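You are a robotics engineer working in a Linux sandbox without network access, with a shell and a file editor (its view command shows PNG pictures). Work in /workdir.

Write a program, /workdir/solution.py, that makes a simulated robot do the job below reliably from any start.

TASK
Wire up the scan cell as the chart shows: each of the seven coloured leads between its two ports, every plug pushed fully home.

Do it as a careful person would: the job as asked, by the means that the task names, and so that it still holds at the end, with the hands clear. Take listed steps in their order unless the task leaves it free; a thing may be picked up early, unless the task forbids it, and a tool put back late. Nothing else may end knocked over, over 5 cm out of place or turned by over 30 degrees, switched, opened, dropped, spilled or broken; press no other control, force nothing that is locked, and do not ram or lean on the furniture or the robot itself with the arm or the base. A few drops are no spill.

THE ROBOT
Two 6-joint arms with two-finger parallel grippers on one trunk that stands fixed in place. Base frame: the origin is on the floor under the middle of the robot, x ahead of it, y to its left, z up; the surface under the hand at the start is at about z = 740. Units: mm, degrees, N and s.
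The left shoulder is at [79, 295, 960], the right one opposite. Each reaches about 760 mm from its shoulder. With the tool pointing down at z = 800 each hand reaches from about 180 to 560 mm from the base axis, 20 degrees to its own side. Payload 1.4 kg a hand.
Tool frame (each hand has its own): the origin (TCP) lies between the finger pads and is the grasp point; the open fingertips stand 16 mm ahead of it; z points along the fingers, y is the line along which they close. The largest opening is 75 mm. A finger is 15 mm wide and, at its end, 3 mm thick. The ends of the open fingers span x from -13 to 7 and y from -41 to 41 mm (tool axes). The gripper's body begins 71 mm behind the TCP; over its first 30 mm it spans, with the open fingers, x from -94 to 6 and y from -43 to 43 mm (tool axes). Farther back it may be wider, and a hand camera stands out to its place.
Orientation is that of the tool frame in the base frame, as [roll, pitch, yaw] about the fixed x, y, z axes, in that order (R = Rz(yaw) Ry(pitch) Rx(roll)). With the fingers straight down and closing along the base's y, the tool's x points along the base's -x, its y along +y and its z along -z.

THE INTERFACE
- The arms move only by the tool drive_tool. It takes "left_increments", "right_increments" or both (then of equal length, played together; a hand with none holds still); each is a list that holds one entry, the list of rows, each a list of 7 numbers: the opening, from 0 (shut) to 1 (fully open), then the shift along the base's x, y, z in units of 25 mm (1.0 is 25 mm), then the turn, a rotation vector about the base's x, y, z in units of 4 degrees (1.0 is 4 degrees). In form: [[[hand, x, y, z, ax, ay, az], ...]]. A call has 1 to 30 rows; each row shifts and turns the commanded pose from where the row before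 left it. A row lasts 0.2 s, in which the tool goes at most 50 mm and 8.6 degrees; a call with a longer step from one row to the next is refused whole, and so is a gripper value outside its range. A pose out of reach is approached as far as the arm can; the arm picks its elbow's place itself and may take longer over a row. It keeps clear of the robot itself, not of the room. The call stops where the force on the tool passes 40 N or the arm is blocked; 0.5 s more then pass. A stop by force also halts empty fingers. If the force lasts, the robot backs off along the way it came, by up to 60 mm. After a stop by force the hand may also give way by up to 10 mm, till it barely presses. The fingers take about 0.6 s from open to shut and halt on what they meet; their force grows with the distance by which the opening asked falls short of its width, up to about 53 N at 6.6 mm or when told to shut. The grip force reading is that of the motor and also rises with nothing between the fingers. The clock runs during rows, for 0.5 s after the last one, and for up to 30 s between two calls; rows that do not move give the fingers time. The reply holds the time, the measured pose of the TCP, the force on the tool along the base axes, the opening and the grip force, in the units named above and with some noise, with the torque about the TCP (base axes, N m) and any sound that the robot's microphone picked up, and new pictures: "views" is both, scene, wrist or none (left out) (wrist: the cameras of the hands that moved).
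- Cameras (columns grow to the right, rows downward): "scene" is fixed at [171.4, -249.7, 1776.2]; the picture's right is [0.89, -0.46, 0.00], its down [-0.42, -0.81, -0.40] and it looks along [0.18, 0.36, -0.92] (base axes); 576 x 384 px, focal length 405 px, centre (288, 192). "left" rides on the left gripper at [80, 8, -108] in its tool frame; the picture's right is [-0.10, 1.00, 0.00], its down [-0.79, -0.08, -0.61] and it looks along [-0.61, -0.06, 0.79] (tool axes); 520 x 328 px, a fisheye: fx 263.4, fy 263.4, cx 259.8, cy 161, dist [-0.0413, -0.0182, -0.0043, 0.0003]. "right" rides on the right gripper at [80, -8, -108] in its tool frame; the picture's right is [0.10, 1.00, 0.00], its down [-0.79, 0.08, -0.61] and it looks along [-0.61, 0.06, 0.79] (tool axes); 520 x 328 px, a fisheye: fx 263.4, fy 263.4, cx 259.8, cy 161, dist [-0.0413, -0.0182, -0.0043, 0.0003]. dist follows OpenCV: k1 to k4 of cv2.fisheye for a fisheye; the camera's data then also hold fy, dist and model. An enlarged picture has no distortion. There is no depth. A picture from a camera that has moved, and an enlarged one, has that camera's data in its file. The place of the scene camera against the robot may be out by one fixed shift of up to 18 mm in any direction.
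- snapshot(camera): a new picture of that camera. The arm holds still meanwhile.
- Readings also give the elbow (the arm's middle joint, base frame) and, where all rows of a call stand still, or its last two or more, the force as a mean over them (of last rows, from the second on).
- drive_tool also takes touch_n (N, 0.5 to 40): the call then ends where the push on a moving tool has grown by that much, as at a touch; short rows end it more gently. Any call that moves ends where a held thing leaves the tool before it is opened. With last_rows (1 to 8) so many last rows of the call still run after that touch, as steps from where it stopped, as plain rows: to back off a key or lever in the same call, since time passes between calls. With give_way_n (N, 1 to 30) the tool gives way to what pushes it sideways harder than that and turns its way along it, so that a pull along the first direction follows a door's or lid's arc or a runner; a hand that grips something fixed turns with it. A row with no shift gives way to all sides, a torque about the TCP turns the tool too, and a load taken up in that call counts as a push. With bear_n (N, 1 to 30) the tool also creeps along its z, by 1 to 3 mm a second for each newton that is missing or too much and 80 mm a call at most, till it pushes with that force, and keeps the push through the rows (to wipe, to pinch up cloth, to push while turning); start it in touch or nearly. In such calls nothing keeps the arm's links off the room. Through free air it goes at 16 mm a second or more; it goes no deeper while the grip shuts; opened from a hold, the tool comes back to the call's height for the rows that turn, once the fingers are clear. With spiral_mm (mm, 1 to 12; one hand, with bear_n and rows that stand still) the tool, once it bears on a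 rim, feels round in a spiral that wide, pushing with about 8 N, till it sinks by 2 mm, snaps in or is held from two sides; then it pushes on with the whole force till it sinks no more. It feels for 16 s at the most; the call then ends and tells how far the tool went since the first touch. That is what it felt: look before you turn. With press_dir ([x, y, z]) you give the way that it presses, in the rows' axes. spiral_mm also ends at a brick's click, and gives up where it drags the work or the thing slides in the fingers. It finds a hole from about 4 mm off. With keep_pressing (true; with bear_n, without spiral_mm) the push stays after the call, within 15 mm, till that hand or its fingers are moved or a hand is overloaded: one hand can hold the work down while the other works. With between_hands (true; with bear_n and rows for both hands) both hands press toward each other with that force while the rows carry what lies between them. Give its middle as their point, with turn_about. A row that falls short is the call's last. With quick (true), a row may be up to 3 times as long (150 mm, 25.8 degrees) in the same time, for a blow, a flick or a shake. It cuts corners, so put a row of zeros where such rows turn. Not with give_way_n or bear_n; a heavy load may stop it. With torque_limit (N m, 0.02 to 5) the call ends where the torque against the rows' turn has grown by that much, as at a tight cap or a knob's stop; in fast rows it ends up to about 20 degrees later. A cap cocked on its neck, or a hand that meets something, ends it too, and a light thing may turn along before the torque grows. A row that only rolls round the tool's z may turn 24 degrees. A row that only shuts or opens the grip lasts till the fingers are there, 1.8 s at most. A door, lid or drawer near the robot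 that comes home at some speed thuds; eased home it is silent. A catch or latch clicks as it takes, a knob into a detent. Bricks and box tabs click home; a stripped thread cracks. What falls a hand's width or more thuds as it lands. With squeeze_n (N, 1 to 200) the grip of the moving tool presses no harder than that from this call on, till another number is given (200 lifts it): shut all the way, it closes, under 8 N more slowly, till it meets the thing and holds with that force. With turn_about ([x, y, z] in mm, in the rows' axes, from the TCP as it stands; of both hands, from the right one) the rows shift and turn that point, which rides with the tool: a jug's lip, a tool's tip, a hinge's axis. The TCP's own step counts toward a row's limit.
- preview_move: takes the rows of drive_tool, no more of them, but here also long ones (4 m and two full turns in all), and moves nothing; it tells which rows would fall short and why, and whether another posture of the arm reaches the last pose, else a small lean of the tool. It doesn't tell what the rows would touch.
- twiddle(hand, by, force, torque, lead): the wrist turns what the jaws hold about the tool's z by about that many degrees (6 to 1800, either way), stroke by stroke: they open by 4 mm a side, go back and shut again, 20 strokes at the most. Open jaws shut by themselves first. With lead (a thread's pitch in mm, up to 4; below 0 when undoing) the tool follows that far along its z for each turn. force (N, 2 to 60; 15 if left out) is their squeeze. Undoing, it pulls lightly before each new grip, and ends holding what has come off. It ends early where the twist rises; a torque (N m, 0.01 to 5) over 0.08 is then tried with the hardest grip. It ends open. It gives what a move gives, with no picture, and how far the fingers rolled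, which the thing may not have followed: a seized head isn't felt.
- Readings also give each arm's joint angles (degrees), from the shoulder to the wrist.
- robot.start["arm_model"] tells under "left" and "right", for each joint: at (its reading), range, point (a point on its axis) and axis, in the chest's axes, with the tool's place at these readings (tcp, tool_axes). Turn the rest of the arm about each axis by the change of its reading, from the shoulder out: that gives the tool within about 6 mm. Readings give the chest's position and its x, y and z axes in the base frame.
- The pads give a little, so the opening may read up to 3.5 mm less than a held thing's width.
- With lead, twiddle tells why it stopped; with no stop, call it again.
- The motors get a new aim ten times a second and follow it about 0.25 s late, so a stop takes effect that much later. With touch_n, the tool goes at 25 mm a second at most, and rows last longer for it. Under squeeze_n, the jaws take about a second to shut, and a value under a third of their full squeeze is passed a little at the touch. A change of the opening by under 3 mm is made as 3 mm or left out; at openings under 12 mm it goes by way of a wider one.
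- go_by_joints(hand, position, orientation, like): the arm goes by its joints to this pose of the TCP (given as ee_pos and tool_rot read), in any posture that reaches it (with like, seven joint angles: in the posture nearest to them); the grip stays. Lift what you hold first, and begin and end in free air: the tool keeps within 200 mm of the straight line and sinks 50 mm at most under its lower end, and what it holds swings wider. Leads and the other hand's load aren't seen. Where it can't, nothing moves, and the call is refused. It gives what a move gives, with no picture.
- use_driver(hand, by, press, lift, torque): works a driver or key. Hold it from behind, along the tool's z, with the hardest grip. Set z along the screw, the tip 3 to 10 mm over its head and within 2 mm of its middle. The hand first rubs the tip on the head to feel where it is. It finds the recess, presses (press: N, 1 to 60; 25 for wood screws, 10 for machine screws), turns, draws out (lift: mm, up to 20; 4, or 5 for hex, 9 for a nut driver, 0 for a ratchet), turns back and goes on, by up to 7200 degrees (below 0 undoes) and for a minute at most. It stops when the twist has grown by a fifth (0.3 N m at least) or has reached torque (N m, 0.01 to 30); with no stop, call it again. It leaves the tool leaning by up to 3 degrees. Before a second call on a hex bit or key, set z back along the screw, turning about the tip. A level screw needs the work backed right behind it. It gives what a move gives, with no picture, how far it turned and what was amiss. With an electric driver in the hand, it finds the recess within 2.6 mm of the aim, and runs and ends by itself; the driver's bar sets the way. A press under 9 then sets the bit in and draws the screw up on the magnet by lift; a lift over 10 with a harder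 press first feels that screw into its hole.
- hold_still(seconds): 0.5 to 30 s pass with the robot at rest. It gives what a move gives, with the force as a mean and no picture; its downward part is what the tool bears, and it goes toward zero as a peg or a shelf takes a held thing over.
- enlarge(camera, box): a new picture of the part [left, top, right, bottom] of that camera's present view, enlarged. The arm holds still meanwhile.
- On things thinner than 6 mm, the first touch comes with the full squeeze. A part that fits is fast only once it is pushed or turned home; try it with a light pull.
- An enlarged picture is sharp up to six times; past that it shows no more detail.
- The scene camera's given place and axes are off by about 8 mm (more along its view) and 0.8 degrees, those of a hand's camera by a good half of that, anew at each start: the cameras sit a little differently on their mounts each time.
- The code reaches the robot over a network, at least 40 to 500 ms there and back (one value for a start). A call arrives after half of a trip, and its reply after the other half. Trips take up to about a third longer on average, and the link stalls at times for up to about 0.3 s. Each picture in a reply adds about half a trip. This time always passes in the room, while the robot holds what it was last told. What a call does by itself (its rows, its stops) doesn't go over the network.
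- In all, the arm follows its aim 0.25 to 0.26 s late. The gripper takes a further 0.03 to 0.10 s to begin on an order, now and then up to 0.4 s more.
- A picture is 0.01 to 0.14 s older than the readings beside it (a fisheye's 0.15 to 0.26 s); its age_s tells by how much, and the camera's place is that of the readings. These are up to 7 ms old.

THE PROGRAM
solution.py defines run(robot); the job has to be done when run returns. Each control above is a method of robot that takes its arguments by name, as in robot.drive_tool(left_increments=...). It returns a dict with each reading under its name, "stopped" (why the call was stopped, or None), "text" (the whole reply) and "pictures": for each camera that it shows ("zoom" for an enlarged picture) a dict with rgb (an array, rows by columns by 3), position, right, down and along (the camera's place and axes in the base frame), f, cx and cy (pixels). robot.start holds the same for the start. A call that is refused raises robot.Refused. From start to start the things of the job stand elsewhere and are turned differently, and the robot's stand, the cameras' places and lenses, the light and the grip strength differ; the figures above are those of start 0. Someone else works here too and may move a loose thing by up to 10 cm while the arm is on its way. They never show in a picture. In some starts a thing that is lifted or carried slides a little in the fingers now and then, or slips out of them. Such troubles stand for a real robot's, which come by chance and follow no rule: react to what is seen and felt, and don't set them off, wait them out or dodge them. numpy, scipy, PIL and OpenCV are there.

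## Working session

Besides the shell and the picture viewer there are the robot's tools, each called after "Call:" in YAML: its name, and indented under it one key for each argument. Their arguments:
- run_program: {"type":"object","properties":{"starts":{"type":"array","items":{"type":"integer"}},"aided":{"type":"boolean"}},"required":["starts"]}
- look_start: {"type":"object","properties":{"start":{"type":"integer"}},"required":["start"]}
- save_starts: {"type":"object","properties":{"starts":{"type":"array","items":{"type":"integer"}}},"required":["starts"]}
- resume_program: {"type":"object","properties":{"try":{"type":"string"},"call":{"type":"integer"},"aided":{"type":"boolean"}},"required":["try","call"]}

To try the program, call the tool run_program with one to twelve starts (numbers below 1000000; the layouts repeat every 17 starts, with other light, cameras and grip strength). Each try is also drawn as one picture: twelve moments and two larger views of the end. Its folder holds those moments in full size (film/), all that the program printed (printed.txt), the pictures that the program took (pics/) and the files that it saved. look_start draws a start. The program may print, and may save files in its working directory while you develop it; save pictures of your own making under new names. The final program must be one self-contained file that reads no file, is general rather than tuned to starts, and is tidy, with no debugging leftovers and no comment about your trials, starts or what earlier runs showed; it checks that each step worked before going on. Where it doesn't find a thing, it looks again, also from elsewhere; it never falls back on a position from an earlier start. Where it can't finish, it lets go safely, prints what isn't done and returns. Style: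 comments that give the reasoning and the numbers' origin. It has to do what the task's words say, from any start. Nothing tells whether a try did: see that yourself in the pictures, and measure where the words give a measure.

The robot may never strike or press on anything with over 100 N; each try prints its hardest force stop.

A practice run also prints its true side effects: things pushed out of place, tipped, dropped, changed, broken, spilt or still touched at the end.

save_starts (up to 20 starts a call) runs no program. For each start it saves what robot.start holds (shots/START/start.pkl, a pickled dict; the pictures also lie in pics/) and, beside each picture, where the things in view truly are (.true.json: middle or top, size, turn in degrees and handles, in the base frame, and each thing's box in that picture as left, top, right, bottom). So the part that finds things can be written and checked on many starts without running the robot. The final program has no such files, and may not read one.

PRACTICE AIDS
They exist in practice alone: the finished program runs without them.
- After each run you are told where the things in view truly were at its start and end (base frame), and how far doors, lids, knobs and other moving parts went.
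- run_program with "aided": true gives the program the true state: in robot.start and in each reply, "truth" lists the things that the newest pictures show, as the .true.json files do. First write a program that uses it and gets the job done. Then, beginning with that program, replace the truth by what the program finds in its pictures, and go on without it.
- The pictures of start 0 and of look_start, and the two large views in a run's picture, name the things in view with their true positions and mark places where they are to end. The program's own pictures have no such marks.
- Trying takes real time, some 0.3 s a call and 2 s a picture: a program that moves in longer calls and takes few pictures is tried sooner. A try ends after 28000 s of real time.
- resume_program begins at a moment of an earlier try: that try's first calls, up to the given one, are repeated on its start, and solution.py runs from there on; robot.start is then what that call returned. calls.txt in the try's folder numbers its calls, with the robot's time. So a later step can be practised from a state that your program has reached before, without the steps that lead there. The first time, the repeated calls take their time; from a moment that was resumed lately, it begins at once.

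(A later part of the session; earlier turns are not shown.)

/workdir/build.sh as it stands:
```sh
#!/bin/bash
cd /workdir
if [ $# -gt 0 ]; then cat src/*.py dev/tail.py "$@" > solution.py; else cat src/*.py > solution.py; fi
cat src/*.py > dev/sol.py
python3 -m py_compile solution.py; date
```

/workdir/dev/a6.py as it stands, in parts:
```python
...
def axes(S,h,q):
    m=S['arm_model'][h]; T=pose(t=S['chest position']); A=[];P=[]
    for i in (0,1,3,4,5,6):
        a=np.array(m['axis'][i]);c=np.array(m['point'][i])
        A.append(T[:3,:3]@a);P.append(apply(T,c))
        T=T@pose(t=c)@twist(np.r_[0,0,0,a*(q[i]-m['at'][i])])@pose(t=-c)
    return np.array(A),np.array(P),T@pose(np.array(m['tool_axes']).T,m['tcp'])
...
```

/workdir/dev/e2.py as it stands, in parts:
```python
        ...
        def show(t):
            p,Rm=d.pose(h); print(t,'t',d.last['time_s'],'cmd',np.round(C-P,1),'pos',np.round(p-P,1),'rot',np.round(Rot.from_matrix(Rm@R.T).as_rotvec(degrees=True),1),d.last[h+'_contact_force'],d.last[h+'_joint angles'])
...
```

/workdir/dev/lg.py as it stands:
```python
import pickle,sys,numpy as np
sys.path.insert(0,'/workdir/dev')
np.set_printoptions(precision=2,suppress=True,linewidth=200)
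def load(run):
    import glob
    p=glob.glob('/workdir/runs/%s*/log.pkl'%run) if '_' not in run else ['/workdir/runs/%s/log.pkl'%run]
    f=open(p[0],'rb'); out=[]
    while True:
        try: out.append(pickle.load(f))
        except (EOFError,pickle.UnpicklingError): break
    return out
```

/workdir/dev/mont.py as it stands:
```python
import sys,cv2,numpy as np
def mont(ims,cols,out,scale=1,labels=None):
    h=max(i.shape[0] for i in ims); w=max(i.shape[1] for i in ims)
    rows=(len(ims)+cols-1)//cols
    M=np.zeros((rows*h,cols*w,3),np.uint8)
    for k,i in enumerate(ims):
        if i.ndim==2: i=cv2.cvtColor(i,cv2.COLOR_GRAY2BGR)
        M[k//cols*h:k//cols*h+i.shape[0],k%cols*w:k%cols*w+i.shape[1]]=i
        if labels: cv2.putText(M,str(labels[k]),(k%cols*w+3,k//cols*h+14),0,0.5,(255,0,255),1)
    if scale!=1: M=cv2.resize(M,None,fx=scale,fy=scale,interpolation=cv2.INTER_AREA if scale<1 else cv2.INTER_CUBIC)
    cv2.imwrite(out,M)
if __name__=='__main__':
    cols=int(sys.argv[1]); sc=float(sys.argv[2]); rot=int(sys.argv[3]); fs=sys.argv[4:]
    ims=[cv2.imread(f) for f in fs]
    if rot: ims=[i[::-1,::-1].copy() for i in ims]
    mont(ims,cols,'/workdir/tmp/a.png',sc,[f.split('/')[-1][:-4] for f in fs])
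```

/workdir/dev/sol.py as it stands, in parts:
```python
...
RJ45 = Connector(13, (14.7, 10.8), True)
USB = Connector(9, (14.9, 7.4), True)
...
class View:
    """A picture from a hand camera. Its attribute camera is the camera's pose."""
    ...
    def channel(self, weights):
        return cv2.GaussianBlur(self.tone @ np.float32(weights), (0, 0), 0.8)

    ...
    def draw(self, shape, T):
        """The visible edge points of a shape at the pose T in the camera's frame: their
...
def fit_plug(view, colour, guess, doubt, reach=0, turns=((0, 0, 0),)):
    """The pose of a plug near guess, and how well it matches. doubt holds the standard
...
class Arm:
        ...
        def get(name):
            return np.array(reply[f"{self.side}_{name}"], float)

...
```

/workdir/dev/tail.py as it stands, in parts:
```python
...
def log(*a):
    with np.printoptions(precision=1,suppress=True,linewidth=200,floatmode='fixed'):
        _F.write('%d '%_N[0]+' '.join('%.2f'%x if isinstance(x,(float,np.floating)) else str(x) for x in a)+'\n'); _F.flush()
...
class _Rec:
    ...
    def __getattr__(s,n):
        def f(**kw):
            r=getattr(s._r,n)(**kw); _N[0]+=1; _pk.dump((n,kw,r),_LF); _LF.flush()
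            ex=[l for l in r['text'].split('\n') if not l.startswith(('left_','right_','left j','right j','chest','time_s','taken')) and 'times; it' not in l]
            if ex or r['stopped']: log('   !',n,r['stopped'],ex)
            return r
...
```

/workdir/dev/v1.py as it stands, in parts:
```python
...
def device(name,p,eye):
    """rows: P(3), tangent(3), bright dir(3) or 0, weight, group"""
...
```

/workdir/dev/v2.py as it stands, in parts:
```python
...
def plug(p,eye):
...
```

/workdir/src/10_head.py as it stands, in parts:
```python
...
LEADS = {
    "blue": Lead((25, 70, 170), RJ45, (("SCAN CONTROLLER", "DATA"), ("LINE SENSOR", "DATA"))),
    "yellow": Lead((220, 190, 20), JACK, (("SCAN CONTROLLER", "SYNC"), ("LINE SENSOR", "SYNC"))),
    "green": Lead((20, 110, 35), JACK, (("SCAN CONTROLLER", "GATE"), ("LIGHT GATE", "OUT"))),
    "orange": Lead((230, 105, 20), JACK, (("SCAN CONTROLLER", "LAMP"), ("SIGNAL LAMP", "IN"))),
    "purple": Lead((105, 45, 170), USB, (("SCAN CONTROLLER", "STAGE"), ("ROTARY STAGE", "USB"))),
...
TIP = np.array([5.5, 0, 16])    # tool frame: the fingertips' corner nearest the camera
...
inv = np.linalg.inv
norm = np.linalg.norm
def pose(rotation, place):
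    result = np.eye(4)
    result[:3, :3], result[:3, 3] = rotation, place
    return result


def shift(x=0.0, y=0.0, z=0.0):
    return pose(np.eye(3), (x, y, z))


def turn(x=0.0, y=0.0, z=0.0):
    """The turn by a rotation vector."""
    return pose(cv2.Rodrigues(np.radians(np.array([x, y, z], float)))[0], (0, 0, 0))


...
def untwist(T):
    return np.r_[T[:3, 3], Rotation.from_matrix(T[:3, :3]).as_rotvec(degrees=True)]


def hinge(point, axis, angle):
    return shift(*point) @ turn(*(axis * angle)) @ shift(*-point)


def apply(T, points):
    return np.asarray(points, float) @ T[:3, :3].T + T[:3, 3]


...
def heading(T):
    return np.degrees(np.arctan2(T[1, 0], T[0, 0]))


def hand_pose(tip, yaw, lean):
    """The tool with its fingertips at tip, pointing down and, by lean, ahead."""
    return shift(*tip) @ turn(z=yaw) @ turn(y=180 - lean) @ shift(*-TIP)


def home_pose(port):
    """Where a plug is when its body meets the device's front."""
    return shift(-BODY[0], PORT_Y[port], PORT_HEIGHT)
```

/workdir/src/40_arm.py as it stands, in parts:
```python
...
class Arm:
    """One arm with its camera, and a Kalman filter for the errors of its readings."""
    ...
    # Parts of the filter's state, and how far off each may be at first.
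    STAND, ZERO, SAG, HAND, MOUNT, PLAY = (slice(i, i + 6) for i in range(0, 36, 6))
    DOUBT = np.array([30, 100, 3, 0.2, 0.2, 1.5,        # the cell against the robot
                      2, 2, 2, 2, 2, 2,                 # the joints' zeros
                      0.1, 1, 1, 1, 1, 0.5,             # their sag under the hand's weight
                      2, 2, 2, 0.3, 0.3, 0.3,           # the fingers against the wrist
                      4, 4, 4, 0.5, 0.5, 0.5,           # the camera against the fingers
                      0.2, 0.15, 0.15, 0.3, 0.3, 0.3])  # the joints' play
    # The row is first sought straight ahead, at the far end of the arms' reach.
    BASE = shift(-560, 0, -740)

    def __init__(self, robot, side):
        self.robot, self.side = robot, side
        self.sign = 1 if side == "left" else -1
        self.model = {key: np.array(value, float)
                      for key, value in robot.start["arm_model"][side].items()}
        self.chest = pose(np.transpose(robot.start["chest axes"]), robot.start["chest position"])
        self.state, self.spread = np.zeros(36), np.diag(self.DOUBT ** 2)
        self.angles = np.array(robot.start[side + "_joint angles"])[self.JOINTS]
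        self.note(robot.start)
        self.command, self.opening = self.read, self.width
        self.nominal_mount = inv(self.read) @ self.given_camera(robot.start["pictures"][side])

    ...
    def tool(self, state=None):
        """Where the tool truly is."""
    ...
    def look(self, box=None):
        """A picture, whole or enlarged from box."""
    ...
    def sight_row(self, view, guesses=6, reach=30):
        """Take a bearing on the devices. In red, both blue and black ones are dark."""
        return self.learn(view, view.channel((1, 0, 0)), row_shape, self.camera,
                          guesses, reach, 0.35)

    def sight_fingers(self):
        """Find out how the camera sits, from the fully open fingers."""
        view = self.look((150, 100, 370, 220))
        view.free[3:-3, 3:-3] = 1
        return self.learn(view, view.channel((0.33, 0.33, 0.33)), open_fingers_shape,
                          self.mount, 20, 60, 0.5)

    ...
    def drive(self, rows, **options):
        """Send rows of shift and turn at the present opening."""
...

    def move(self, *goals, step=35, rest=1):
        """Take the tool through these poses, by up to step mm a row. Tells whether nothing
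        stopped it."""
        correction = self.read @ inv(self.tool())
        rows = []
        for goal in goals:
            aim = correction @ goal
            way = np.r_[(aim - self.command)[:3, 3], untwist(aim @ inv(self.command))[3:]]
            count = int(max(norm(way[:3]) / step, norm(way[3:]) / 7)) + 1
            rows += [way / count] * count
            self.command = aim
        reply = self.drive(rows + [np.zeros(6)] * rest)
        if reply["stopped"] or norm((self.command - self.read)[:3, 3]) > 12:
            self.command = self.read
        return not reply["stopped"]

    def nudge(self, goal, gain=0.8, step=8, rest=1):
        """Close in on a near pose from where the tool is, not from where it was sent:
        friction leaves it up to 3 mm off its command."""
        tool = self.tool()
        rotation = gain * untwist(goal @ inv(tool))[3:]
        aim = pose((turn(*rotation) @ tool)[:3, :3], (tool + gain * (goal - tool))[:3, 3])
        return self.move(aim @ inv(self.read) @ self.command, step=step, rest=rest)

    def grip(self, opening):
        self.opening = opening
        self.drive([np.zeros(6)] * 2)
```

```bash
cd /workdir
python3 - <<'E'
import re
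s=open('src/40_arm.py').read()
s=s.replace("""        self.command, self.opening = self.read, self.width
""","""        self.command = self.sent = self.read
        self.opening, self.push = self.width, 0.0
""")
s=s.replace("""    # The row is first sought""","""    # N m per radian, from pushing on a device. The wrist is very soft.
    STIFFNESS = np.array([350, 400, 300, 12, 12, 10])
    # The row is first sought""")
a=s.index("    def move(self"); b=s.index("    def nudge(")
s=s[:a]+'''    def strained(self, aim, push):
        """The command with which the tool stays at aim while it pushes straight at the
        devices: each joint is sent on by as much as it will give way. Just commanding a
        place beyond would tilt the hand by 14 degrees at 25 N and jam the plug."""
        torques = np.sum(self.axes * np.cross(apply(aim, TIP) + (0, 0, 4) - self.points,
                                              (push / 1000, 0, 0)), 1)
        for point, axis, angle in zip(self.points[::-1], self.axes[::-1],
                                      np.degrees(torques / self.STIFFNESS)[::-1]):
            aim = hinge(point, axis, angle) @ aim
        return aim

    def move(self, *goals, step=35, rest=1, push=0.0):
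        """Take the tool through these poses, by up to step mm a row. Tells whether nothing
        stopped it."""
        correction = self.read @ inv(self.tool())
        return self.send([(correction @ goal, push) for goal in goals], step, rest)

    def send(self, aims, step, rest):
        rows = []
        for aim, push in aims:
            way = between(self.command, aim)
            count = int(max(norm(way[:3]) / step, norm(way[3:]) / 7)
                        + abs(push - self.push) / 3) + 1
            for part in np.arange(1, count + 1) / count:
                T = pose((turn(*way[3:] * part) @ self.command)[:3, :3],
                         self.command[:3, 3] + way[:3] * part)
                T = self.strained(T, self.push + (push - self.push) * part)
                rows.append(between(self.sent, T))
                self.sent = T
            self.command, self.push = aim, push
        reply = self.drive(rows + [np.zeros(6)] * rest)
        if reply["stopped"]:
            self.command = self.sent = self.read
            self.push = 0.0
        return not reply["stopped"]

'''+s[b:]
s=s.replace("def nudge(self, goal, gain=0.8, step=8, rest=1):","def nudge(self, goal, gain=0.8, step=8, rest=1, push=0.0):").replace("step=step, rest=rest)","step=step, rest=rest, push=push)")
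open('src/40_arm.py','w').write(s)
s=open('src/10_head.py').read()
s=s.replace('''def hinge(''','''def between(a, b):
    """The shift and the rotation vector, along fixed axes, from pose a to pose b."""
    return np.r_[(b - a)[:3, 3], untwist(b @ inv(a))[3:]]


def hinge(''')
open('src/10_head.py','w').write(s)
E
cat > dev/x3.py <<'E'
def one(a,colour,xy,yaw,port,forces):
    a.opening=26
    G=shift(xy[0]-557,xy[1]-95.3,6.5)@turn(z=yaw)
    GRIP=hand_pose((-5,0,-4.5),0,30)
    a.move(shift(-10,0,70)@G@GRIP,shift(-10,0,30)@G@GRIP)
    v=a.look((160,20,360,220)); a.sight_row(v)
    G,m=fit_plug(v,colour,G,(10,10,1.5,1.5,1.5,10),15,[(0,0,z) for z in (-10,0,10)])
    G=pose(turn(z=heading(G))[:3,:3],G[:3,3])
    for h in (14,0):
        a.nudge(shift(0,0,h)@G@GRIP,1); log('tip',untwist(inv(G)@a.tool()@inv(GRIP)),a.force)
    a.grip(0); log(a.width)
    held=inv(a.tool())@G
    home=home_pose(port); nose=LEADS[colour].connector.nose
    a.move(shift(-10,0,45)@a.tool(),shift(-45,0,10)@home@inv(held),shift(-36,0,0)@home@inv(held),shift(-nose-12,0,0)@home@inv(held),rest=2)
    def see():
        nonlocal held
        v=a.look((160,30,360,230)); a.sight_row(v)
        G,m=fit_plug(v,colour,a.tool()@held,(2,1,2,1,3,1)); held=inv(a.tool())@G
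        e=untwist(inv(home)@G); log('   now',e); return e
    see()
    for gap in (7,4,3,2.5,2):
        a.nudge(shift(-nose-gap,0,0)@home@inv(held),1,rest=2)
        e=see()
        if norm(e[1:3])<0.6 and gap<5: break
    a.nudge(shift(-nose+5,0,0)@home@inv(held),1,step=2,rest=2); log('enter',untwist(inv(home)@a.tool()@held),a.force); see()
    aim=shift(nose-5)@a.command
    for f in forces:
        a.send([(aim,f)],2,2); log('PUSH',f,untwist(inv(home)@a.tool()@held),a.force)
        see()
    a.grip(28)
    G=a.tool()@held
    a.move(shift(-15,0,35)@a.tool())
    v=a.look((160,20,360,220)); a.sight_row(v)
    G,m=fit_plug(v,colour,home,(4,1,1,5,3,3),10); log('   RELEASED',untwist(inv(home)@G))
    a.move(hand_pose(home[:3,3]+(5,0,60),0,0))
    v=a.look((160,20,360,220)); a.sight_row(v)
    G,m=fit_plug(v,colour,home,(4,1,1,5,3,3),10); log('   RELEASED',untwist(inv(home)@G))
def run(robot):
    robot=_Rec(robot)
    F=(0,5,10,15,20,25,30,0)
    for side in ('left','right'):
        a=Arm(robot,side)
        a.move(hand_pose((-150,170*a.sign,130),0,20),rest=3)
        a.sight_fingers()
        a.sight_row(a.look((60,20,460,240)),150,70)
        a.sight_row(a.look((160,30,360,230)))
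        if side=='left':
            one(a,'orange',(478,149),-1,('SCAN CONTROLLER','LAMP'),F)
            one(a,'blue',(452,260),-12,('SCAN CONTROLLER','DATA'),F)
        else:
            one(a,'purple',(394,-247),-12,('ROTARY STAGE','USB'),F)
        a.move(hand_pose((-250,330*a.sign-95,200),0,0))
E
bash build.sh dev/x3.py
```

```text
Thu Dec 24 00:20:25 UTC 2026
```

Call:
run_program:
  starts: [0]

```text
start 0: the program ran to its end; ended at 140 s after 126 calls; force stops 1, the hardest at 41 N; side effects: none; picture: runs/009_start0/film.png
truly, at the start (base frame, mm): blue lead middle [329.0, 308.0, 743.0]; blue plug middle [461.0, 301.0, 746.0], turned -102.0 degrees; blue plug middle [452.0, 260.0, 746.0], turned -102.0 degrees; yellow lead middle [336.0, -82.0, 743.0]; yellow plug middle [454.0, -31.0, 746.0], turned -69.0 degrees; yellow plug middle [469.0, -71.0, 746.0], turned -69.0 degrees; green lead middle [384.0, 469.0, 743.0]; green plug middle [514.0, 445.0, 746.0], turned -110.0 degrees; green plug middle [500.0, 406.0, 746.0], turned -110.0 degrees; orange lead middle [348.0, 130.0, 743.0]; orange plug middle [478.0, 149.0, 746.0], turned -91.0 degrees; orange plug middle [478.0, 107.0, 746.0], turned -91.0 degrees; purple lead middle [264.0, -240.0, 742.0]; purple plug middle [394.0, -247.0, 746.0], turned -102.0 degrees; purple plug middle [385.0, -288.0, 746.0], turned -102.0 degrees; red lead middle [353.0, -3.0, 743.0]
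truly, at the end (base frame, mm): blue lead middle [394.0, 204.0, 749.0]; blue plug middle [474.0, 312.0, 746.0], turned -59.0 degrees; blue plug middle [543.0, 195.0, 772.0], turned -90.0 degrees; yellow lead middle [336.0, -82.0, 743.0]; yellow plug middle [454.0, -31.0, 746.0], turned -69.0 degrees; yellow plug middle [469.0, -71.0, 746.0], turned -69.0 degrees; green lead middle [384.0, 469.0, 743.0]; green plug middle [514.0, 445.0, 746.0], turned -110.0 degrees; green plug middle [500.0, 406.0, 746.0], turned -110.0 degrees; orange lead middle [409.0, 72.0, 749.0]; orange plug middle [545.0, 75.0, 772.0], turned -90.0 degrees; orange plug middle [520.0, 106.0, 746.0], turned -58.0 degrees; purple lead middle [381.0, -213.0, 743.0]; purple plug middle [533.0, -179.0, 746.0], turned -86.0 degrees; purple plug middle [454.0, -334.0, 746.0], turned -128.0 degrees; red lead middle [353.0, -3.0, 743.0]
```

```bash
cd /workdir && grep -v "   plug" runs/009_start0/out.txt
```

```text
2    fingers left True 0.72 167 [-3.3 -1.1  4.2 -0.0 -0.1 -0.4]
3    row left True 0.54 3464 tip moved [  0.8 -91.7  -0.5] [ 0.9  2.9 -0.2]
4    row left True 0.87 1217 tip moved [ 0.1  0.2 -0.5] [ 0.0 -0.2 -0.0]
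6    row left True 0.76 565 tip moved [-0.2  1.0 -1.0] [ 0.2  0.1 -0.0]
7 tip [-0.9  0.4 12.7  0.1  0.2  0.3] [-3.2  1.2  1.0]
8 tip [ 1.7  0.8  1.3 -0.1 -0.4  0.2] [-0.9  0.2  0.4]
9 15.00
11    row left True 0.78 940 tip moved [-0.1 -1.4  0.6] [-0.0 -0.1 -0.3]
11    now [-23.9  -2.3   4.5  -0.4  -0.9  -0.8]
13    row left True 0.79 892 tip moved [-0.7  0.2 -0.0] [ 0.0  0.1 -0.0]
13    now [-22.3   0.8   1.5  -0.0   0.2   0.1]
15    row left True 0.79 549 tip moved [ 0.5 -0.3 -0.2] [-0.0 -0.1 -0.0]
15    now [-18.2  -0.1  -0.7   0.0   0.1   0.4]
17    row left True 0.79 867 tip moved [ 0.0  0.2 -0.0] [0.0 0.0 0.0]
17    now [-17.1  -0.5  -0.1  -0.0  -0.1   0.2]
18 enter [-9.7  0.7 -0.4  0.2 -0.3  0.1] [-4.8  2.4 -0.3]
19    row left True 0.78 819 tip moved [-0.1 -0.2 -0.1] [ 0.0  0.0 -0.0]
19    now [-9.6  0.6 -0.2  0.2 -0.3  0.1]
20 PUSH 0 [-7.1  1.0 -1.6  0.6  1.2 -0.1] [-9.0  2.2  4.5]
21    row left True 0.78 795 tip moved [-0.5 -0.6  0.4] [-0.0  0.1 -0.1]
21    now [-7.2  0.4 -1.2  0.5  0.9 -0.2]
22 PUSH 5 [-4.2  0.8 -0.2  0.3  0.5 -0.2] [-7.0 -0.5  2.1]
23    row left True 0.79 792 tip moved [-1.4 -0.3 -0.8] [ 0.0  0.3 -0.1]
23    now [-5.4  0.5 -0.9  0.4  1.1 -0.2]
24 PUSH 10 [-0.3  0.0  0.1  0.1  0.1 -0.1] [-13.4   3.4  -0.4]
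25    row left True 0.79 778 tip moved [-1.6  0.4 -1.1] [ 0.1  0.4 -0.0]
25    now [-1.7  0.3 -1.3  0.1 -0.0 -0.0]
26 PUSH 15 [ 0.6  1.0  0.2  0.0 -0.5  0.1] [-10.3  -1.8  -3.2]
27    row left True 0.78 779 tip moved [-1.7 -0.6 -1.0] [ 0.0  0.3 -0.1]
27    now [-0.8  0.5 -1.3  0.1 -0.0 -0.0]
28    ! drive_tool None ['heard: snap']
28 PUSH 20 [ 5.6 -0.1 -0.4  0.2 -1.1  0.3] [-25.5   5.3  -3.8]
29    row left True 0.79 764 tip moved [-1.8  0.3 -1.2] [ 0.1  0.4 -0.0]
29    now [ 3.8  0.2 -1.7  0.3 -0.5  0.3]
30    ! drive_tool stopped in row 4 (left hand): the arm was blocked; the commanded pose is now the measured one ['stops so far: 1', 'stopped in row 4 (left hand): the arm was blocked; the commanded pose is now the measured one']
30 PUSH 25 [-0.8 -0.4 -3.9  0.3  0.5 -0.0] [-2.9 -1.3 -0.4]
31    row left True 0.79 765 tip moved [4.2 0.5 2.2] [-0.1 -0.8  0.3]
31    now [ 3.0  0.2 -1.7  0.2 -0.1  0.3]
32    ! drive_tool stopped in row 14 (left hand): the arm was blocked; the commanded pose is now the measured one ['stops so far: 2', 'stopped in row 14 (left hand): the arm was blocked; the commanded pose is now the measured one']
32 PUSH 30 [ 3.1  0.4 -1.8  0.3  0.0  0.3] [-1.2 -2.7  0.4]
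33    row left True 0.79 764 tip moved [ 0.5 -0.0  0.4] [ 0.0 -0.1 -0.0]
33    now [ 3.6  0.2 -1.7  0.2 -0.1  0.4]
34    ! drive_tool None ['stops so far: 2']
34 PUSH 0 [ 3.2  0.4 -1.7 -0.2 -0.2  0.2] [ 1.6 -3.8  0.8]
35    row left True 0.79 764 tip moved [0.3 0.1 0.0] [-0.0 -0.0  0.0]
35    now [ 3.7  0.2 -1.7 -0.2 -0.4  0.3]
36    ! drive_tool None ['stops so far: 2']
37    ! drive_tool None ['stops so far: 2']
38    row left True 0.85 1101 tip moved [ 1.9  2.2 -0.1] [ 0.0 -0.1  0.3]
38    RELEASED [ 1.5  0.2 -0.8 -0.8  1.1  0.2]
39    ! drive_tool None ["left hand out of reach, approached as far as the arm can: row 4 (row 4: the arm can't take that pose from this posture; short by 6.0 mm and 5.0 degrees)", 'stops so far: 2']
40    row left True 0.84 1189 tip moved [ -8.6   5.7 -15.9] [ 0.7  0.8 -0.2]
40    RELEASED [-0.0  0.4 -0.4 -1.4  1.4 -0.1]
41    ! drive_tool None ['stops so far: 2']
42    row left True 0.92 519 tip moved [-1.6  0.4 -2.0] [0.1 0.3 0.3]
43    ! drive_tool None ['stops so far: 2']
43 tip [ 7.6 -1.7 16.0 -0.4 -1.8 -0.6] [-2.7  0.4  1.6]
44    ! drive_tool None ['stops so far: 2']
44 tip [-2.7 -0.5 -0.6 -0.4  1.0 -0.3] [-4.0 -0.8  1.9]
45    ! drive_tool None ['stops so far: 2']
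45 15.30
46    ! drive_tool None ['stops so far: 2']
47    row left True 0.64 400 tip moved [ 1.3 -2.5  1.3] [-0.1 -0.3 -0.4]
47    now [-24.8  -0.2  -2.2  -0.4 -11.5  -0.4]
48    ! drive_tool None ['stops so far: 2']
49    row left True 0.65 369 tip moved [ 1.3 -1.2  2.2] [-0.1 -0.3 -0.2]
49    now [-18.9   2.5   0.5   1.2  -0.1   0.1]
50    ! drive_tool None ['stops so far: 2']
51    row left True 0.70 601 tip moved [ 0.0 -0.2  0.4] [-0.0 -0.0 -0.1]
51    now [-17.3   1.2   0.4  -0.1   0.2  -0.2]
52    ! drive_tool None ['stops so far: 2']
53    row left True 0.70 597 tip moved [-0.0  0.1  0.2] [-0.0 -0.0  0.0]
53    now [-17.6   1.0  -0.0  -0.0   0.6  -0.0]
54    ! drive_tool None ['stops so far: 2']
55    row left True 0.68 361 tip moved [ 0.2  0.9 -0.0] [ 0.0 -0.0  0.2]
55    now [-18.0   0.7  -1.2   0.2   0.7  -0.1]
56    ! drive_tool None ['stops so far: 2']
57    row left True 0.66 365 tip moved [0.1 0.5 0.1] [ 0.0 -0.0  0.1]
57    now [-16.6   0.3  -0.8   0.1   0.5   0.3]
58    ! drive_tool None ['stops so far: 2']
58 enter [-8.5  0.7 -0.7  0.1  0.2  0.5] [-3.8  1.3  1.0]
59    row left True 0.74 584 tip moved [ 0.0 -1.4  0.5] [-0.1 -0.1 -0.2]
59    now [-8.6 -0.7 -0.2  0.0  0.1  0.3]
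60    ! drive_tool None ['stops so far: 2']
60 PUSH 0 [-7.0 -0.0 -1.9  0.4  1.2  0.4] [-3.3 -0.1  3.8]
61    row left True 0.73 551 tip moved [ 0.1 -0.4  1.0] [-0.1 -0.1 -0.0]
61    now [-6.3 -0.3 -1.4  0.3  1.4  0.4]
62    ! drive_tool None ['stops so far: 2']
62 PUSH 5 [-3.9 -0.1 -0.5  0.4  0.8  0.6] [-6.0  1.3  2.5]
63    row left True 0.72 547 tip moved [-1.4 -0.3 -0.7] [-0.0  0.3 -0.0]
63    now [-5.1 -0.3 -1.2  0.4  0.8  0.5]
64    ! drive_tool None ['stops so far: 2']
64 PUSH 10 [-0.5  0.2 -0.7  0.5 -0.2  0.7] [-12.5   2.8   0.5]
65    row left True 0.73 543 tip moved [-1.6 -0.6 -0.8] [-0.0  0.3 -0.1]
65    now [-1.7 -0.3 -1.6  0.4 -0.0  0.7]
66    ! drive_tool None ['stops so far: 2']
66 PUSH 15 [ 1.0 -0.3 -0.2  0.3 -0.8  0.8] [-10.9   0.5  -0.1]
67    row left True 0.73 541 tip moved [-1.7  0.0 -1.3] [ 0.1  0.4 -0.0]
67    now [-0.2 -0.3 -1.7  0.3 -1.1  0.9]
68    ! drive_tool None ['heard: snap', 'stops so far: 2']
68 PUSH 20 [ 4.8 -0.5  0.5  0.3 -2.3  1.1] [-11.0   1.4 -12.6]
69    row left True 0.64 339 tip moved [-1.6  0.2 -1.6] [ 0.1  0.4 -0.0]
69    now [ 3.7 -0.3 -1.6  0.3 -1.5  1.1]
70    ! drive_tool stopped in row 4 (left hand): the arm was blocked; the commanded pose is now the measured one ['stops so far: 3', 'stopped in row 4 (left hand): the arm was blocked; the commanded pose is now the measured one']
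70 PUSH 25 [-0.4  0.4 -5.0  0.3 -0.6  0.9] [ 0.1 -0.9 -1.7]
71    row left True 0.67 339 tip moved [ 4.1 -0.5  3.1] [-0.2 -0.9  0.0]
71    now [ 3.4 -0.3 -2.0  0.0 -1.5  1.0]
72    ! drive_tool stopped in row 13 (left hand): the force on the tool passed its limit at 41 N (the readings are from after the stop); the commanded pose is now the measured one ['stops so far: 4, the hardest at 41 N', 'stopped in row 13 (left hand): the force on the tool passed its limit at 41 N (the readings are from after the stop); the commanded pose is now the measured one']
72 PUSH 30 [3.6 0.6 1.2 0.1 5.5 1.2] [ 3.8 -1.7 -4.9]
73    row left True 0.74 553 tip moved [ 0.5 -0.8  0.9] [-0.1 -0.1 -0.1]
73    now [ 3.6 -0.3  0.9 -0.1  6.8  1.1]
74    ! drive_tool None ['stops so far: 4, the hardest at 41 N']
74 PUSH 0 [ 2.2 -0.5  1.0  0.6 11.6  0.5] [ -6.2   2.1 -13.1]
75    row left True 0.76 547 tip moved [0.5 0.7 0.7] [ 0.0 -0.1  0.0]
75    now [ 2.7 -0.2  1.9  0.6 11.2  0.6]
76    ! drive_tool None ['stops so far: 4, the hardest at 41 N']
77    ! drive_tool None ['stops so far: 4, the hardest at 41 N']
78    row left True 0.83 834 tip moved [1.4 1.1 1.6] [-0.1 -0.2  0.2]
78    RELEASED [ 0.5 -0.1 -0.8 -0.4  1.7  0.7]
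79    ! drive_tool None ['left hand out of reach, approached as far as the arm can: row 3 (row 3: joint 4 at its end (1 is at the shoulder); short by 6.0 mm and 3.0 degrees)', 'stops so far: 4, the hardest at 41 N']
80    row left True 0.79 823 tip moved [-6.6 -0.2 -7.8] [ 0.3  1.6 -0.0]
80    RELEASED [-0.6 -0.1 -0.5  0.9  0.4 -0.4]
81    ! drive_tool None ['stops so far: 4, the hardest at 41 N']
82    ! drive_tool None ['stops so far: 4, the hardest at 41 N']
83    fingers right True 0.62 169 [-2.9  1.2  1.0 -0.1 -0.1 -0.2]
84    row right True 0.59 3144 tip moved [  1.0 -98.6  -1.2] [-1.8  1.7  0.6]
85    row right True 0.89 1181 tip moved [-0.4 -0.1 -0.7] [ 0.0 -0.2  0.0]
86    ! drive_tool None ['stops so far: 4, the hardest at 41 N']
87    row right True 0.99 120 tip moved [-1.6 -1.0 -0.4] [-0.0  0.2 -0.1]
88    ! drive_tool None ['stops so far: 4, the hardest at 41 N']
88 tip [-1.5 -1.9 14.0  0.1  0.1 -0.7] [-2.5  0.1  0.8]
89    ! drive_tool None ['stops so far: 4, the hardest at 41 N']
89 tip [-1.5 -1.3 -0.9 -0.4  0.7 -0.1] [-8.8 -0.9 14.7]
90    ! drive_tool None ['stops so far: 4, the hardest at 41 N']
90 15.10
91    ! drive_tool None ['stops so far: 4, the hardest at 41 N']
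92    row right True 0.80 745 tip moved [0.7 1.0 0.9] [-0.0  0.0  0.2]
92    now [-16.9  -0.4   9.1  -0.2  -1.0  -0.5]
93    ! drive_tool None ['stops so far: 4, the hardest at 41 N']
94    row right True 0.80 654 tip moved [0.1 0.1 0.2] [-0.0  0.0  0.0]
94    now [-16.3   0.1  -2.1  -0.1   0.8   0.3]
95    ! drive_tool None ['stops so far: 4, the hardest at 41 N']
96    row right True 0.78 659 tip moved [-0.2 -0.3 -0.0] [ 0.0  0.1 -0.0]
96    now [-15.4   0.5  -2.4  -0.1   1.1   0.4]
97    ! drive_tool None ['stops so far: 4, the hardest at 41 N']
98    row right True 0.88 365 tip moved [-1.1  0.2 -1.1] [-0.0  0.2  0.1]
98    now [-15.5  -0.6  -2.8   0.0  -0.2   0.4]
99    ! drive_tool None ['stops so far: 4, the hardest at 41 N']
100    row right True 0.78 735 tip moved [0.9 0.1 0.9] [ 0.0 -0.2  0.0]
100    now [-5.9  2.1  4.9  0.3 -1.4  0.4]
101    ! drive_tool None ['stops so far: 4, the hardest at 41 N']
102    row right True 0.79 665 tip moved [0.5 0.2 0.4] [ 0.1 -0.1  0.0]
102    now [-11.3   0.6   0.6   0.1   0.1   0.0]
103    ! drive_tool None ['stops so far: 4, the hardest at 41 N']
103 enter [-4.7 -0.5  0.8  0.1  0.3 -0.4] [-3.5 -1.3  0.9]
104    row right True 0.81 671 tip moved [-0.4  0.0 -0.0] [-0.0  0.1  0.0]
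104    now [-4.5 -0.5  0.8  0.1  0.2 -0.3]
105    ! drive_tool None ['stops so far: 4, the hardest at 41 N']
105 PUSH 0 [-2.1 -0.9  0.9  0.0  0.5 -0.4] [-3.4 -1.6  0.3]
106    row right True 0.82 671 tip moved [-0.1  0.0  0.1] [0.0 0.0 0.0]
106    now [-1.6 -0.5  0.4 -0.0  0.7 -0.4]
107    ! drive_tool None ['stops so far: 4, the hardest at 41 N']
107 PUSH 5 [-0.7 -1.0  0.8  0.0  0.4 -0.6] [-4.6  0.4  1.8]
108    row right True 0.82 668 tip moved [-1.4  0.2 -0.8] [-0.0  0.3  0.1]
108    now [-1.4 -0.6 -0.2 -0.1  0.7 -0.4]
109    ! drive_tool None ['stops so far: 4, the hardest at 41 N']
109 PUSH 10 [-0.3 -0.7  0.8 -0.3  0.6 -0.6] [-16.4  -2.6   1.9]
110    row right True 0.82 669 tip moved [-1.9  0.1 -1.2] [-0.0  0.4  0.1]
110    now [-1.3 -0.4 -0.2 -0.4  0.9 -0.5]
111    ! drive_tool None ['stops so far: 4, the hardest at 41 N']
111 PUSH 15 [-0.6 -0.9  0.4 -0.4  0.5 -0.7] [-14.8  -0.7   1.1]
112    row right True 0.81 669 tip moved [-1.4  0.5 -0.6] [-0.0  0.3  0.1]
112    now [-1.2 -0.6 -0.3 -0.4  0.8 -0.5]
113    ! drive_tool stopped in row 4 (right hand): the arm was blocked; the commanded pose is now the measured one ['stops so far: 5, the hardest at 41 N', 'stopped in row 4 (right hand): the arm was blocked; the commanded pose is now the measured one']
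113 PUSH 20 [-5.0 -0.4 -2.2 -0.5  1.5 -0.3] [-0.6  0.4 -0.9]
114    row right True 0.84 667 tip moved [2.9 0.0 1.4] [ 0.1 -0.6 -0.1]
114    now [-2.7 -0.3 -2.1 -0.5  1.7 -0.4]
115    ! drive_tool stopped in row 11 (right hand): the arm was blocked; the commanded pose is now the measured one ['stops so far: 6, the hardest at 41 N', 'stopped in row 11 (right hand): the arm was blocked; the commanded pose is now the measured one']
115 PUSH 25 [-2.6 -0.7 -1.7 -0.4  1.5 -0.4] [-4.7  0.3 -0.3]
116    row right True 0.83 666 tip moved [ 0.2 -0.1 -0.1] [-0.0 -0.0 -0.0]
116    now [-2.3 -1.4 -2.3 -0.4  1.8 -0.3]
117    ! drive_tool stopped in row 11 (right hand): the arm was blocked; the commanded pose is now the measured one ['stops so far: 7, the hardest at 41 N', 'stopped in row 11 (right hand): the arm was blocked; the commanded pose is now the measured one']
117 PUSH 30 [-2.4 -1.8 -2.0 -0.5  1.7 -0.4] [-2.0  0.5 -0.1]
118    row right True 0.82 666 tip moved [0.1 0.1 0.1] [ 0.0 -0.0  0.0]
118    now [-1.9 -1.8 -2.2 -0.5  1.8 -0.3]
119    ! drive_tool None ['stops so far: 7, the hardest at 41 N']
119 PUSH 0 [-3.1 -1.4 -2.7 -0.4  1.8 -0.3] [ 1.8  0.3 -0.9]
120    row right True 0.82 663 tip moved [ 0.4 -0.6  0.2] [-0.0 -0.1 -0.1]
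120    now [-2.0 -1.5 -2.6 -0.4  1.7 -0.6]
121    ! drive_tool None ['stops so far: 7, the hardest at 41 N']
122    ! drive_tool None ['stops so far: 7, the hardest at 41 N']
123    row right True 0.94 862 tip moved [ 0.9 -1.1 -0.8] [ 0.0 -0.0 -0.2]
123    RELEASED [ 0.3  0.0  0.0  0.1 -0.1  0.2]
124    ! drive_tool None ["right hand out of reach, approached as far as the arm can: row 5 (row 5: the arm can't take that pose from this posture; short by 8.0 mm and 5.0 degrees)", 'stops so far: 7, the hardest at 41 N']
125    row right True 0.96 884 tip moved [ -7.5  -2.1 -14.3] [-0.4  0.6  0.1]
125    RELEASED [-5.3 -0.2 -0.2  0.8  0.1  0.8]
126    ! drive_tool None ['stops so far: 7, the hardest at 41 N']
```

```bash
cd /workdir
cat > dev/show.py <<'E'
# show.py run cols scale n1 n2 ... : pictures by call number (as in out.txt), upright; prefix o = with overlays
from lg import *
from sol import *
from mont import mont
def pictures(L):
    n=0; P={}
    for r in L:
        if r[0] in('start','look','cal','plug','note'):
            if r[0]!='start' and r[1] in P: P[r[1]].setdefault(r[0],[]).append(r[2])
            continue
        n+=1
        if r[2].get('pictures'): P[n]=dict(pic=list(r[2]['pictures'].values())[0])
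    return P
def view(p):
    l=p['look'][0]; c=(p.get('cal') or [l])[-1]
    return View(p['pic'],c['camera'],c['mount'],c['width'])
def overlay(p,up=1):
    v=view(p); im=cv2.resize(np.uint8(255*(v.rgb[...,::-1]/255)**0.7),None,fx=up,fy=up,interpolation=cv2.INTER_CUBIC)
    def dots(px,c):
        for u,w in np.round((px+0.5)*up-0.5).astype(int): im[w,u]=c
    if 'cal' in p: dots(v.draw(row_shape,inv(v.camera))[1],(0,255,0))
    for g in p.get('plug',[]): dots(v.draw(plug_shape,inv(g['camera'])@g['T'])[1],(255,255,0) if g['match']>.6 else (255,0,255))
    return im
if __name__=='__main__':
    P=pictures(load(sys.argv[1])); ims=[]; names=[]
    for a in sys.argv[4:]:
        o=a[0]=='o'; a=a.lstrip('o')
        ns=[n for n in P if int(a.split('-')[0])<=n<=int(a.split('-')[-1])]
        for n in ns:
            p=P[n]; names.append(n)
            ims.append((overlay(p) if o else np.uint8(255*(p['pic']['rgb'][...,::-1]/255)**0.7))[::-1,::-1].copy())
    mont(ims,int(sys.argv[2]),'/workdir/tmp/a.png',float(sys.argv[3]),names)
E
cd dev; python3 show.py 009 3 1 87 102 104 112 123 125; grep "plug purple" ../runs/009_start0/out.txt
```

```text
87    plug purple 0.85 [-161.9 -342.2    4.8    1.0   -0.1  -11.5] vs guess [ 1.0  0.3 -1.7  1.0 -0.0  0.5]
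92    plug purple 0.29 [ -31.9 -274.4   40.6   -0.2   -1.0   -0.5] vs guess [-0.0  0.9  0.7 -0.0 -0.3  0.0]
94    plug purple 0.63 [ -31.3 -273.9   29.4   -0.1    0.8    0.3] vs guess [-0.7 -0.0 -1.7  0.0  0.9  0.1]
96    plug purple 0.63 [ -30.4 -273.5   29.1   -0.1    1.1    0.4] vs guess [-0.1  0.0 -0.3  0.1  0.3  0.1]
98    plug purple 0.71 [ -30.5 -274.6   28.7    0.0   -0.2    0.4] vs guess [ 0.6  0.1  1.9 -0.1 -1.0  0.1]
100    plug purple 0.28 [ -20.9 -271.9   36.4    0.3   -1.4    0.4] vs guess [-0.1 -0.0 -0.3 -0.0  0.1  0.0]
102    plug purple 0.25 [ -26.3 -273.4   32.1    0.1    0.1    0.0] vs guess [ 0.0  0.1 -0.0  0.0  0.1 -0.0]
104    plug purple 0.24 [ -19.5 -274.5   32.3    0.1    0.2   -0.3] vs guess [-0.1 -0.1 -0.1 -0.0 -0.0 -0.1]
106    plug purple 0.16 [ -16.6 -274.5   31.9   -0.0    0.7   -0.4] vs guess [-0.1 -0.1 -0.2 -0.0  0.1  0.0]
108    plug purple 0.22 [ -16.4 -274.6   31.3   -0.1    0.7   -0.4] vs guess [-0.1  0.0 -0.2  0.0  0.1  0.0]
110    plug purple 0.22 [ -16.3 -274.4   31.3   -0.4    0.9   -0.5] vs guess [ 0.0  0.0  0.1  0.0  0.0 -0.0]
112    plug purple 0.25 [ -16.2 -274.6   31.2   -0.4    0.8   -0.5] vs guess [-0.0 -0.0 -0.0  0.0  0.0 -0.0]
114    plug purple 0.40 [ -17.7 -274.3   29.4   -0.5    1.7   -0.4] vs guess [-0.6  0.1 -1.4 -0.0  0.6 -0.1]
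116    plug purple 0.37 [ -17.3 -275.4   29.2   -0.4    1.8   -0.3] vs guess [ 0.0 -0.5 -0.4 -0.0  0.2  0.1]
118    plug purple 0.36 [ -16.9 -275.8   29.3   -0.5    1.8   -0.3] vs guess [ 0.3 -0.1 -0.1  0.0  0.0  0.1]
120    plug purple 0.51 [ -17.0 -275.5   28.9   -0.4    1.7   -0.6] vs guess [-0.0  0.5  0.1  0.1  0.0 -0.3]
123    plug purple 0.01 [ -14.7 -274.0   31.5    0.1   -0.1    0.2] vs guess [ 0.3  0.0  0.0  0.1 -0.1  0.2]
125    plug purple 0.26 [ -20.3 -274.2   31.3    0.8    0.1    0.8] vs guess [-5.3 -0.2 -0.2  0.8  0.1  0.8]
```

View /workdir/tmp/a.png

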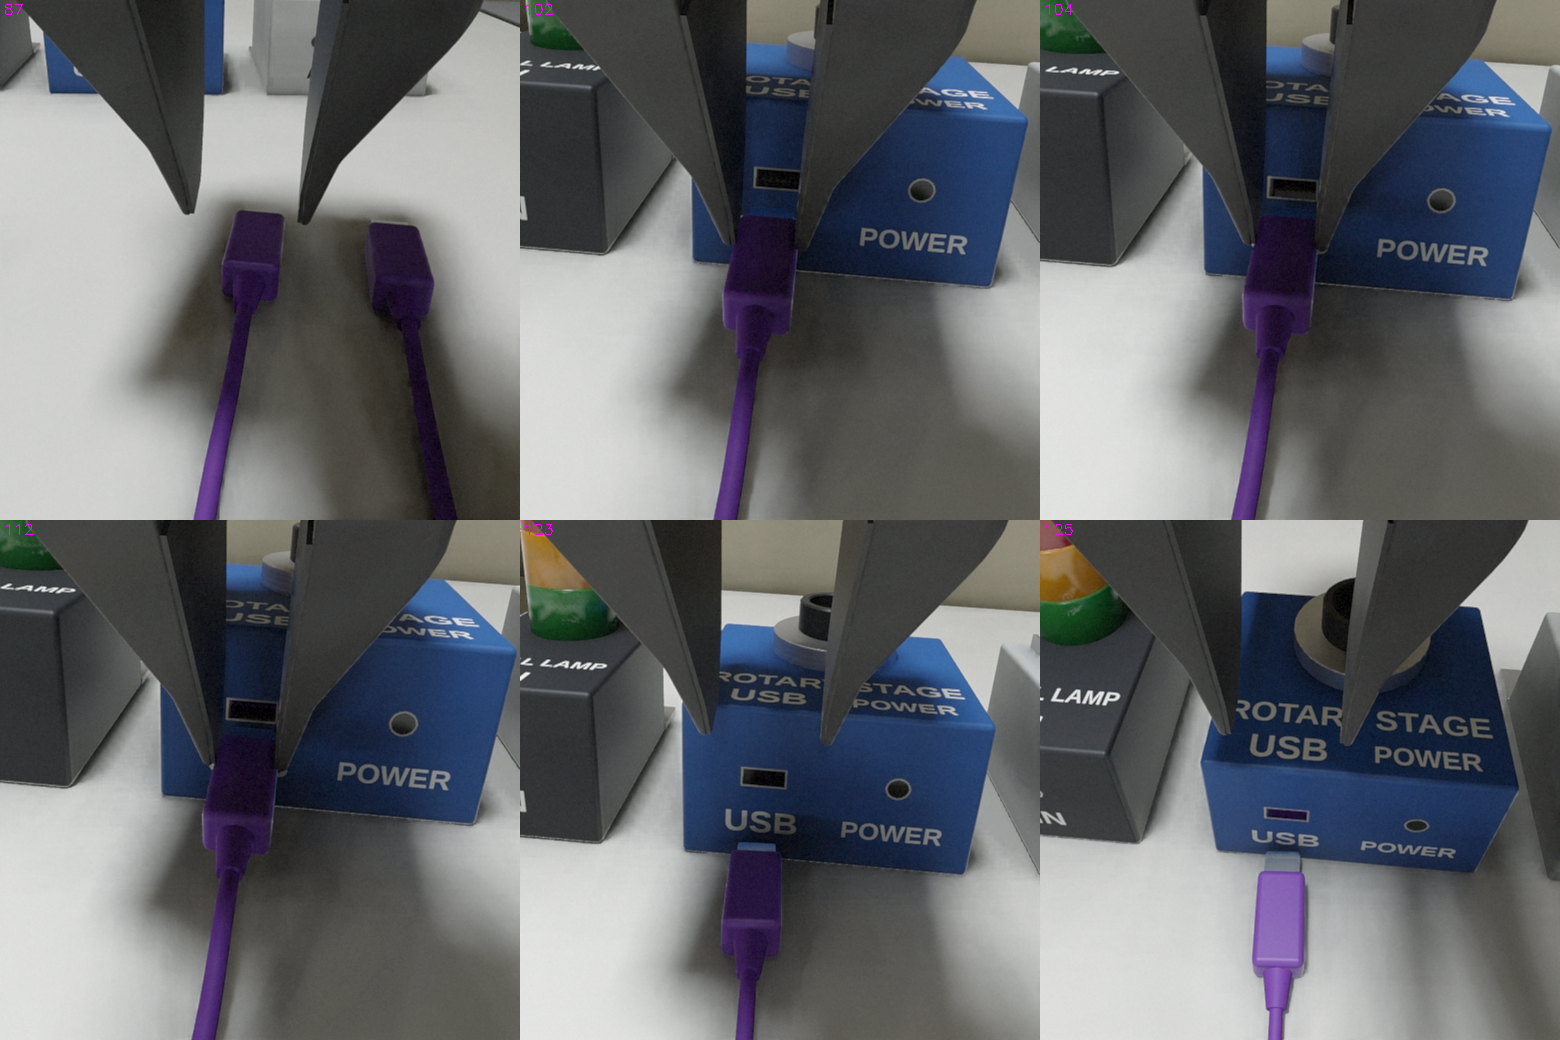

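```bash
cd /workdir/dev; python3 show.py 009 3 1 o87 o92 o102 o17 o57 o35
```

```text
(no output)
```

View /workdir/tmp/a.png

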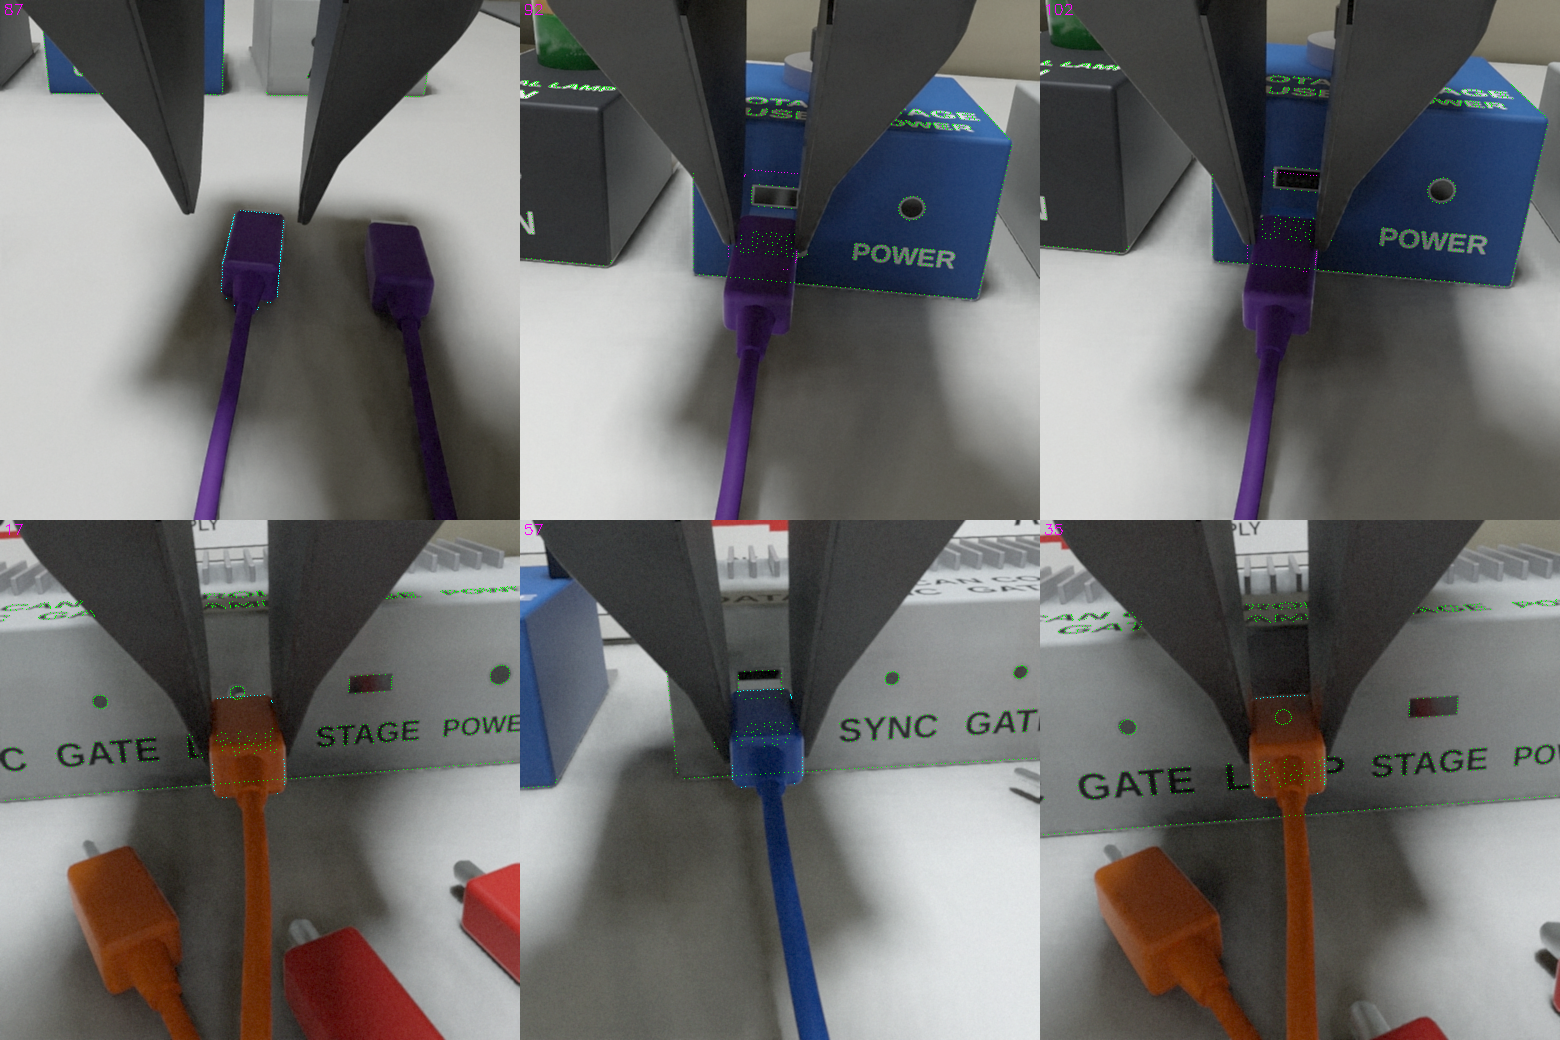

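```bash
cd /workdir
sed -i "s/'chest','time_s','taken')/'chest','time_s','taken','stops so far')/" dev/tail.py
cat > dev/x4.py <<'E'
def run(robot):
    robot=_Rec(robot)
    A=[]
    for side in ('left','right'):
        a=Arm(robot,side); A.append(a)
        a.move(hand_pose((-150,170*a.sign,130),0,20),rest=3)
        a.sight_fingers()
        a.sight_row(a.look((60,20,460,240)),150,70)
        a.sight_row(a.look((160,30,360,230)))
        a.opening=26
        a.move(hand_pose((-270,-35+270*a.sign,310),0,10),rest=3)
        log(a.angles)
    for a in A:
        for box in ((70,0,280,190),(240,0,450,190)):
            a.sight_row(a.look(box))
E
bash build.sh dev/x4.py
```

```text
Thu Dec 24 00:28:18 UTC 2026
```

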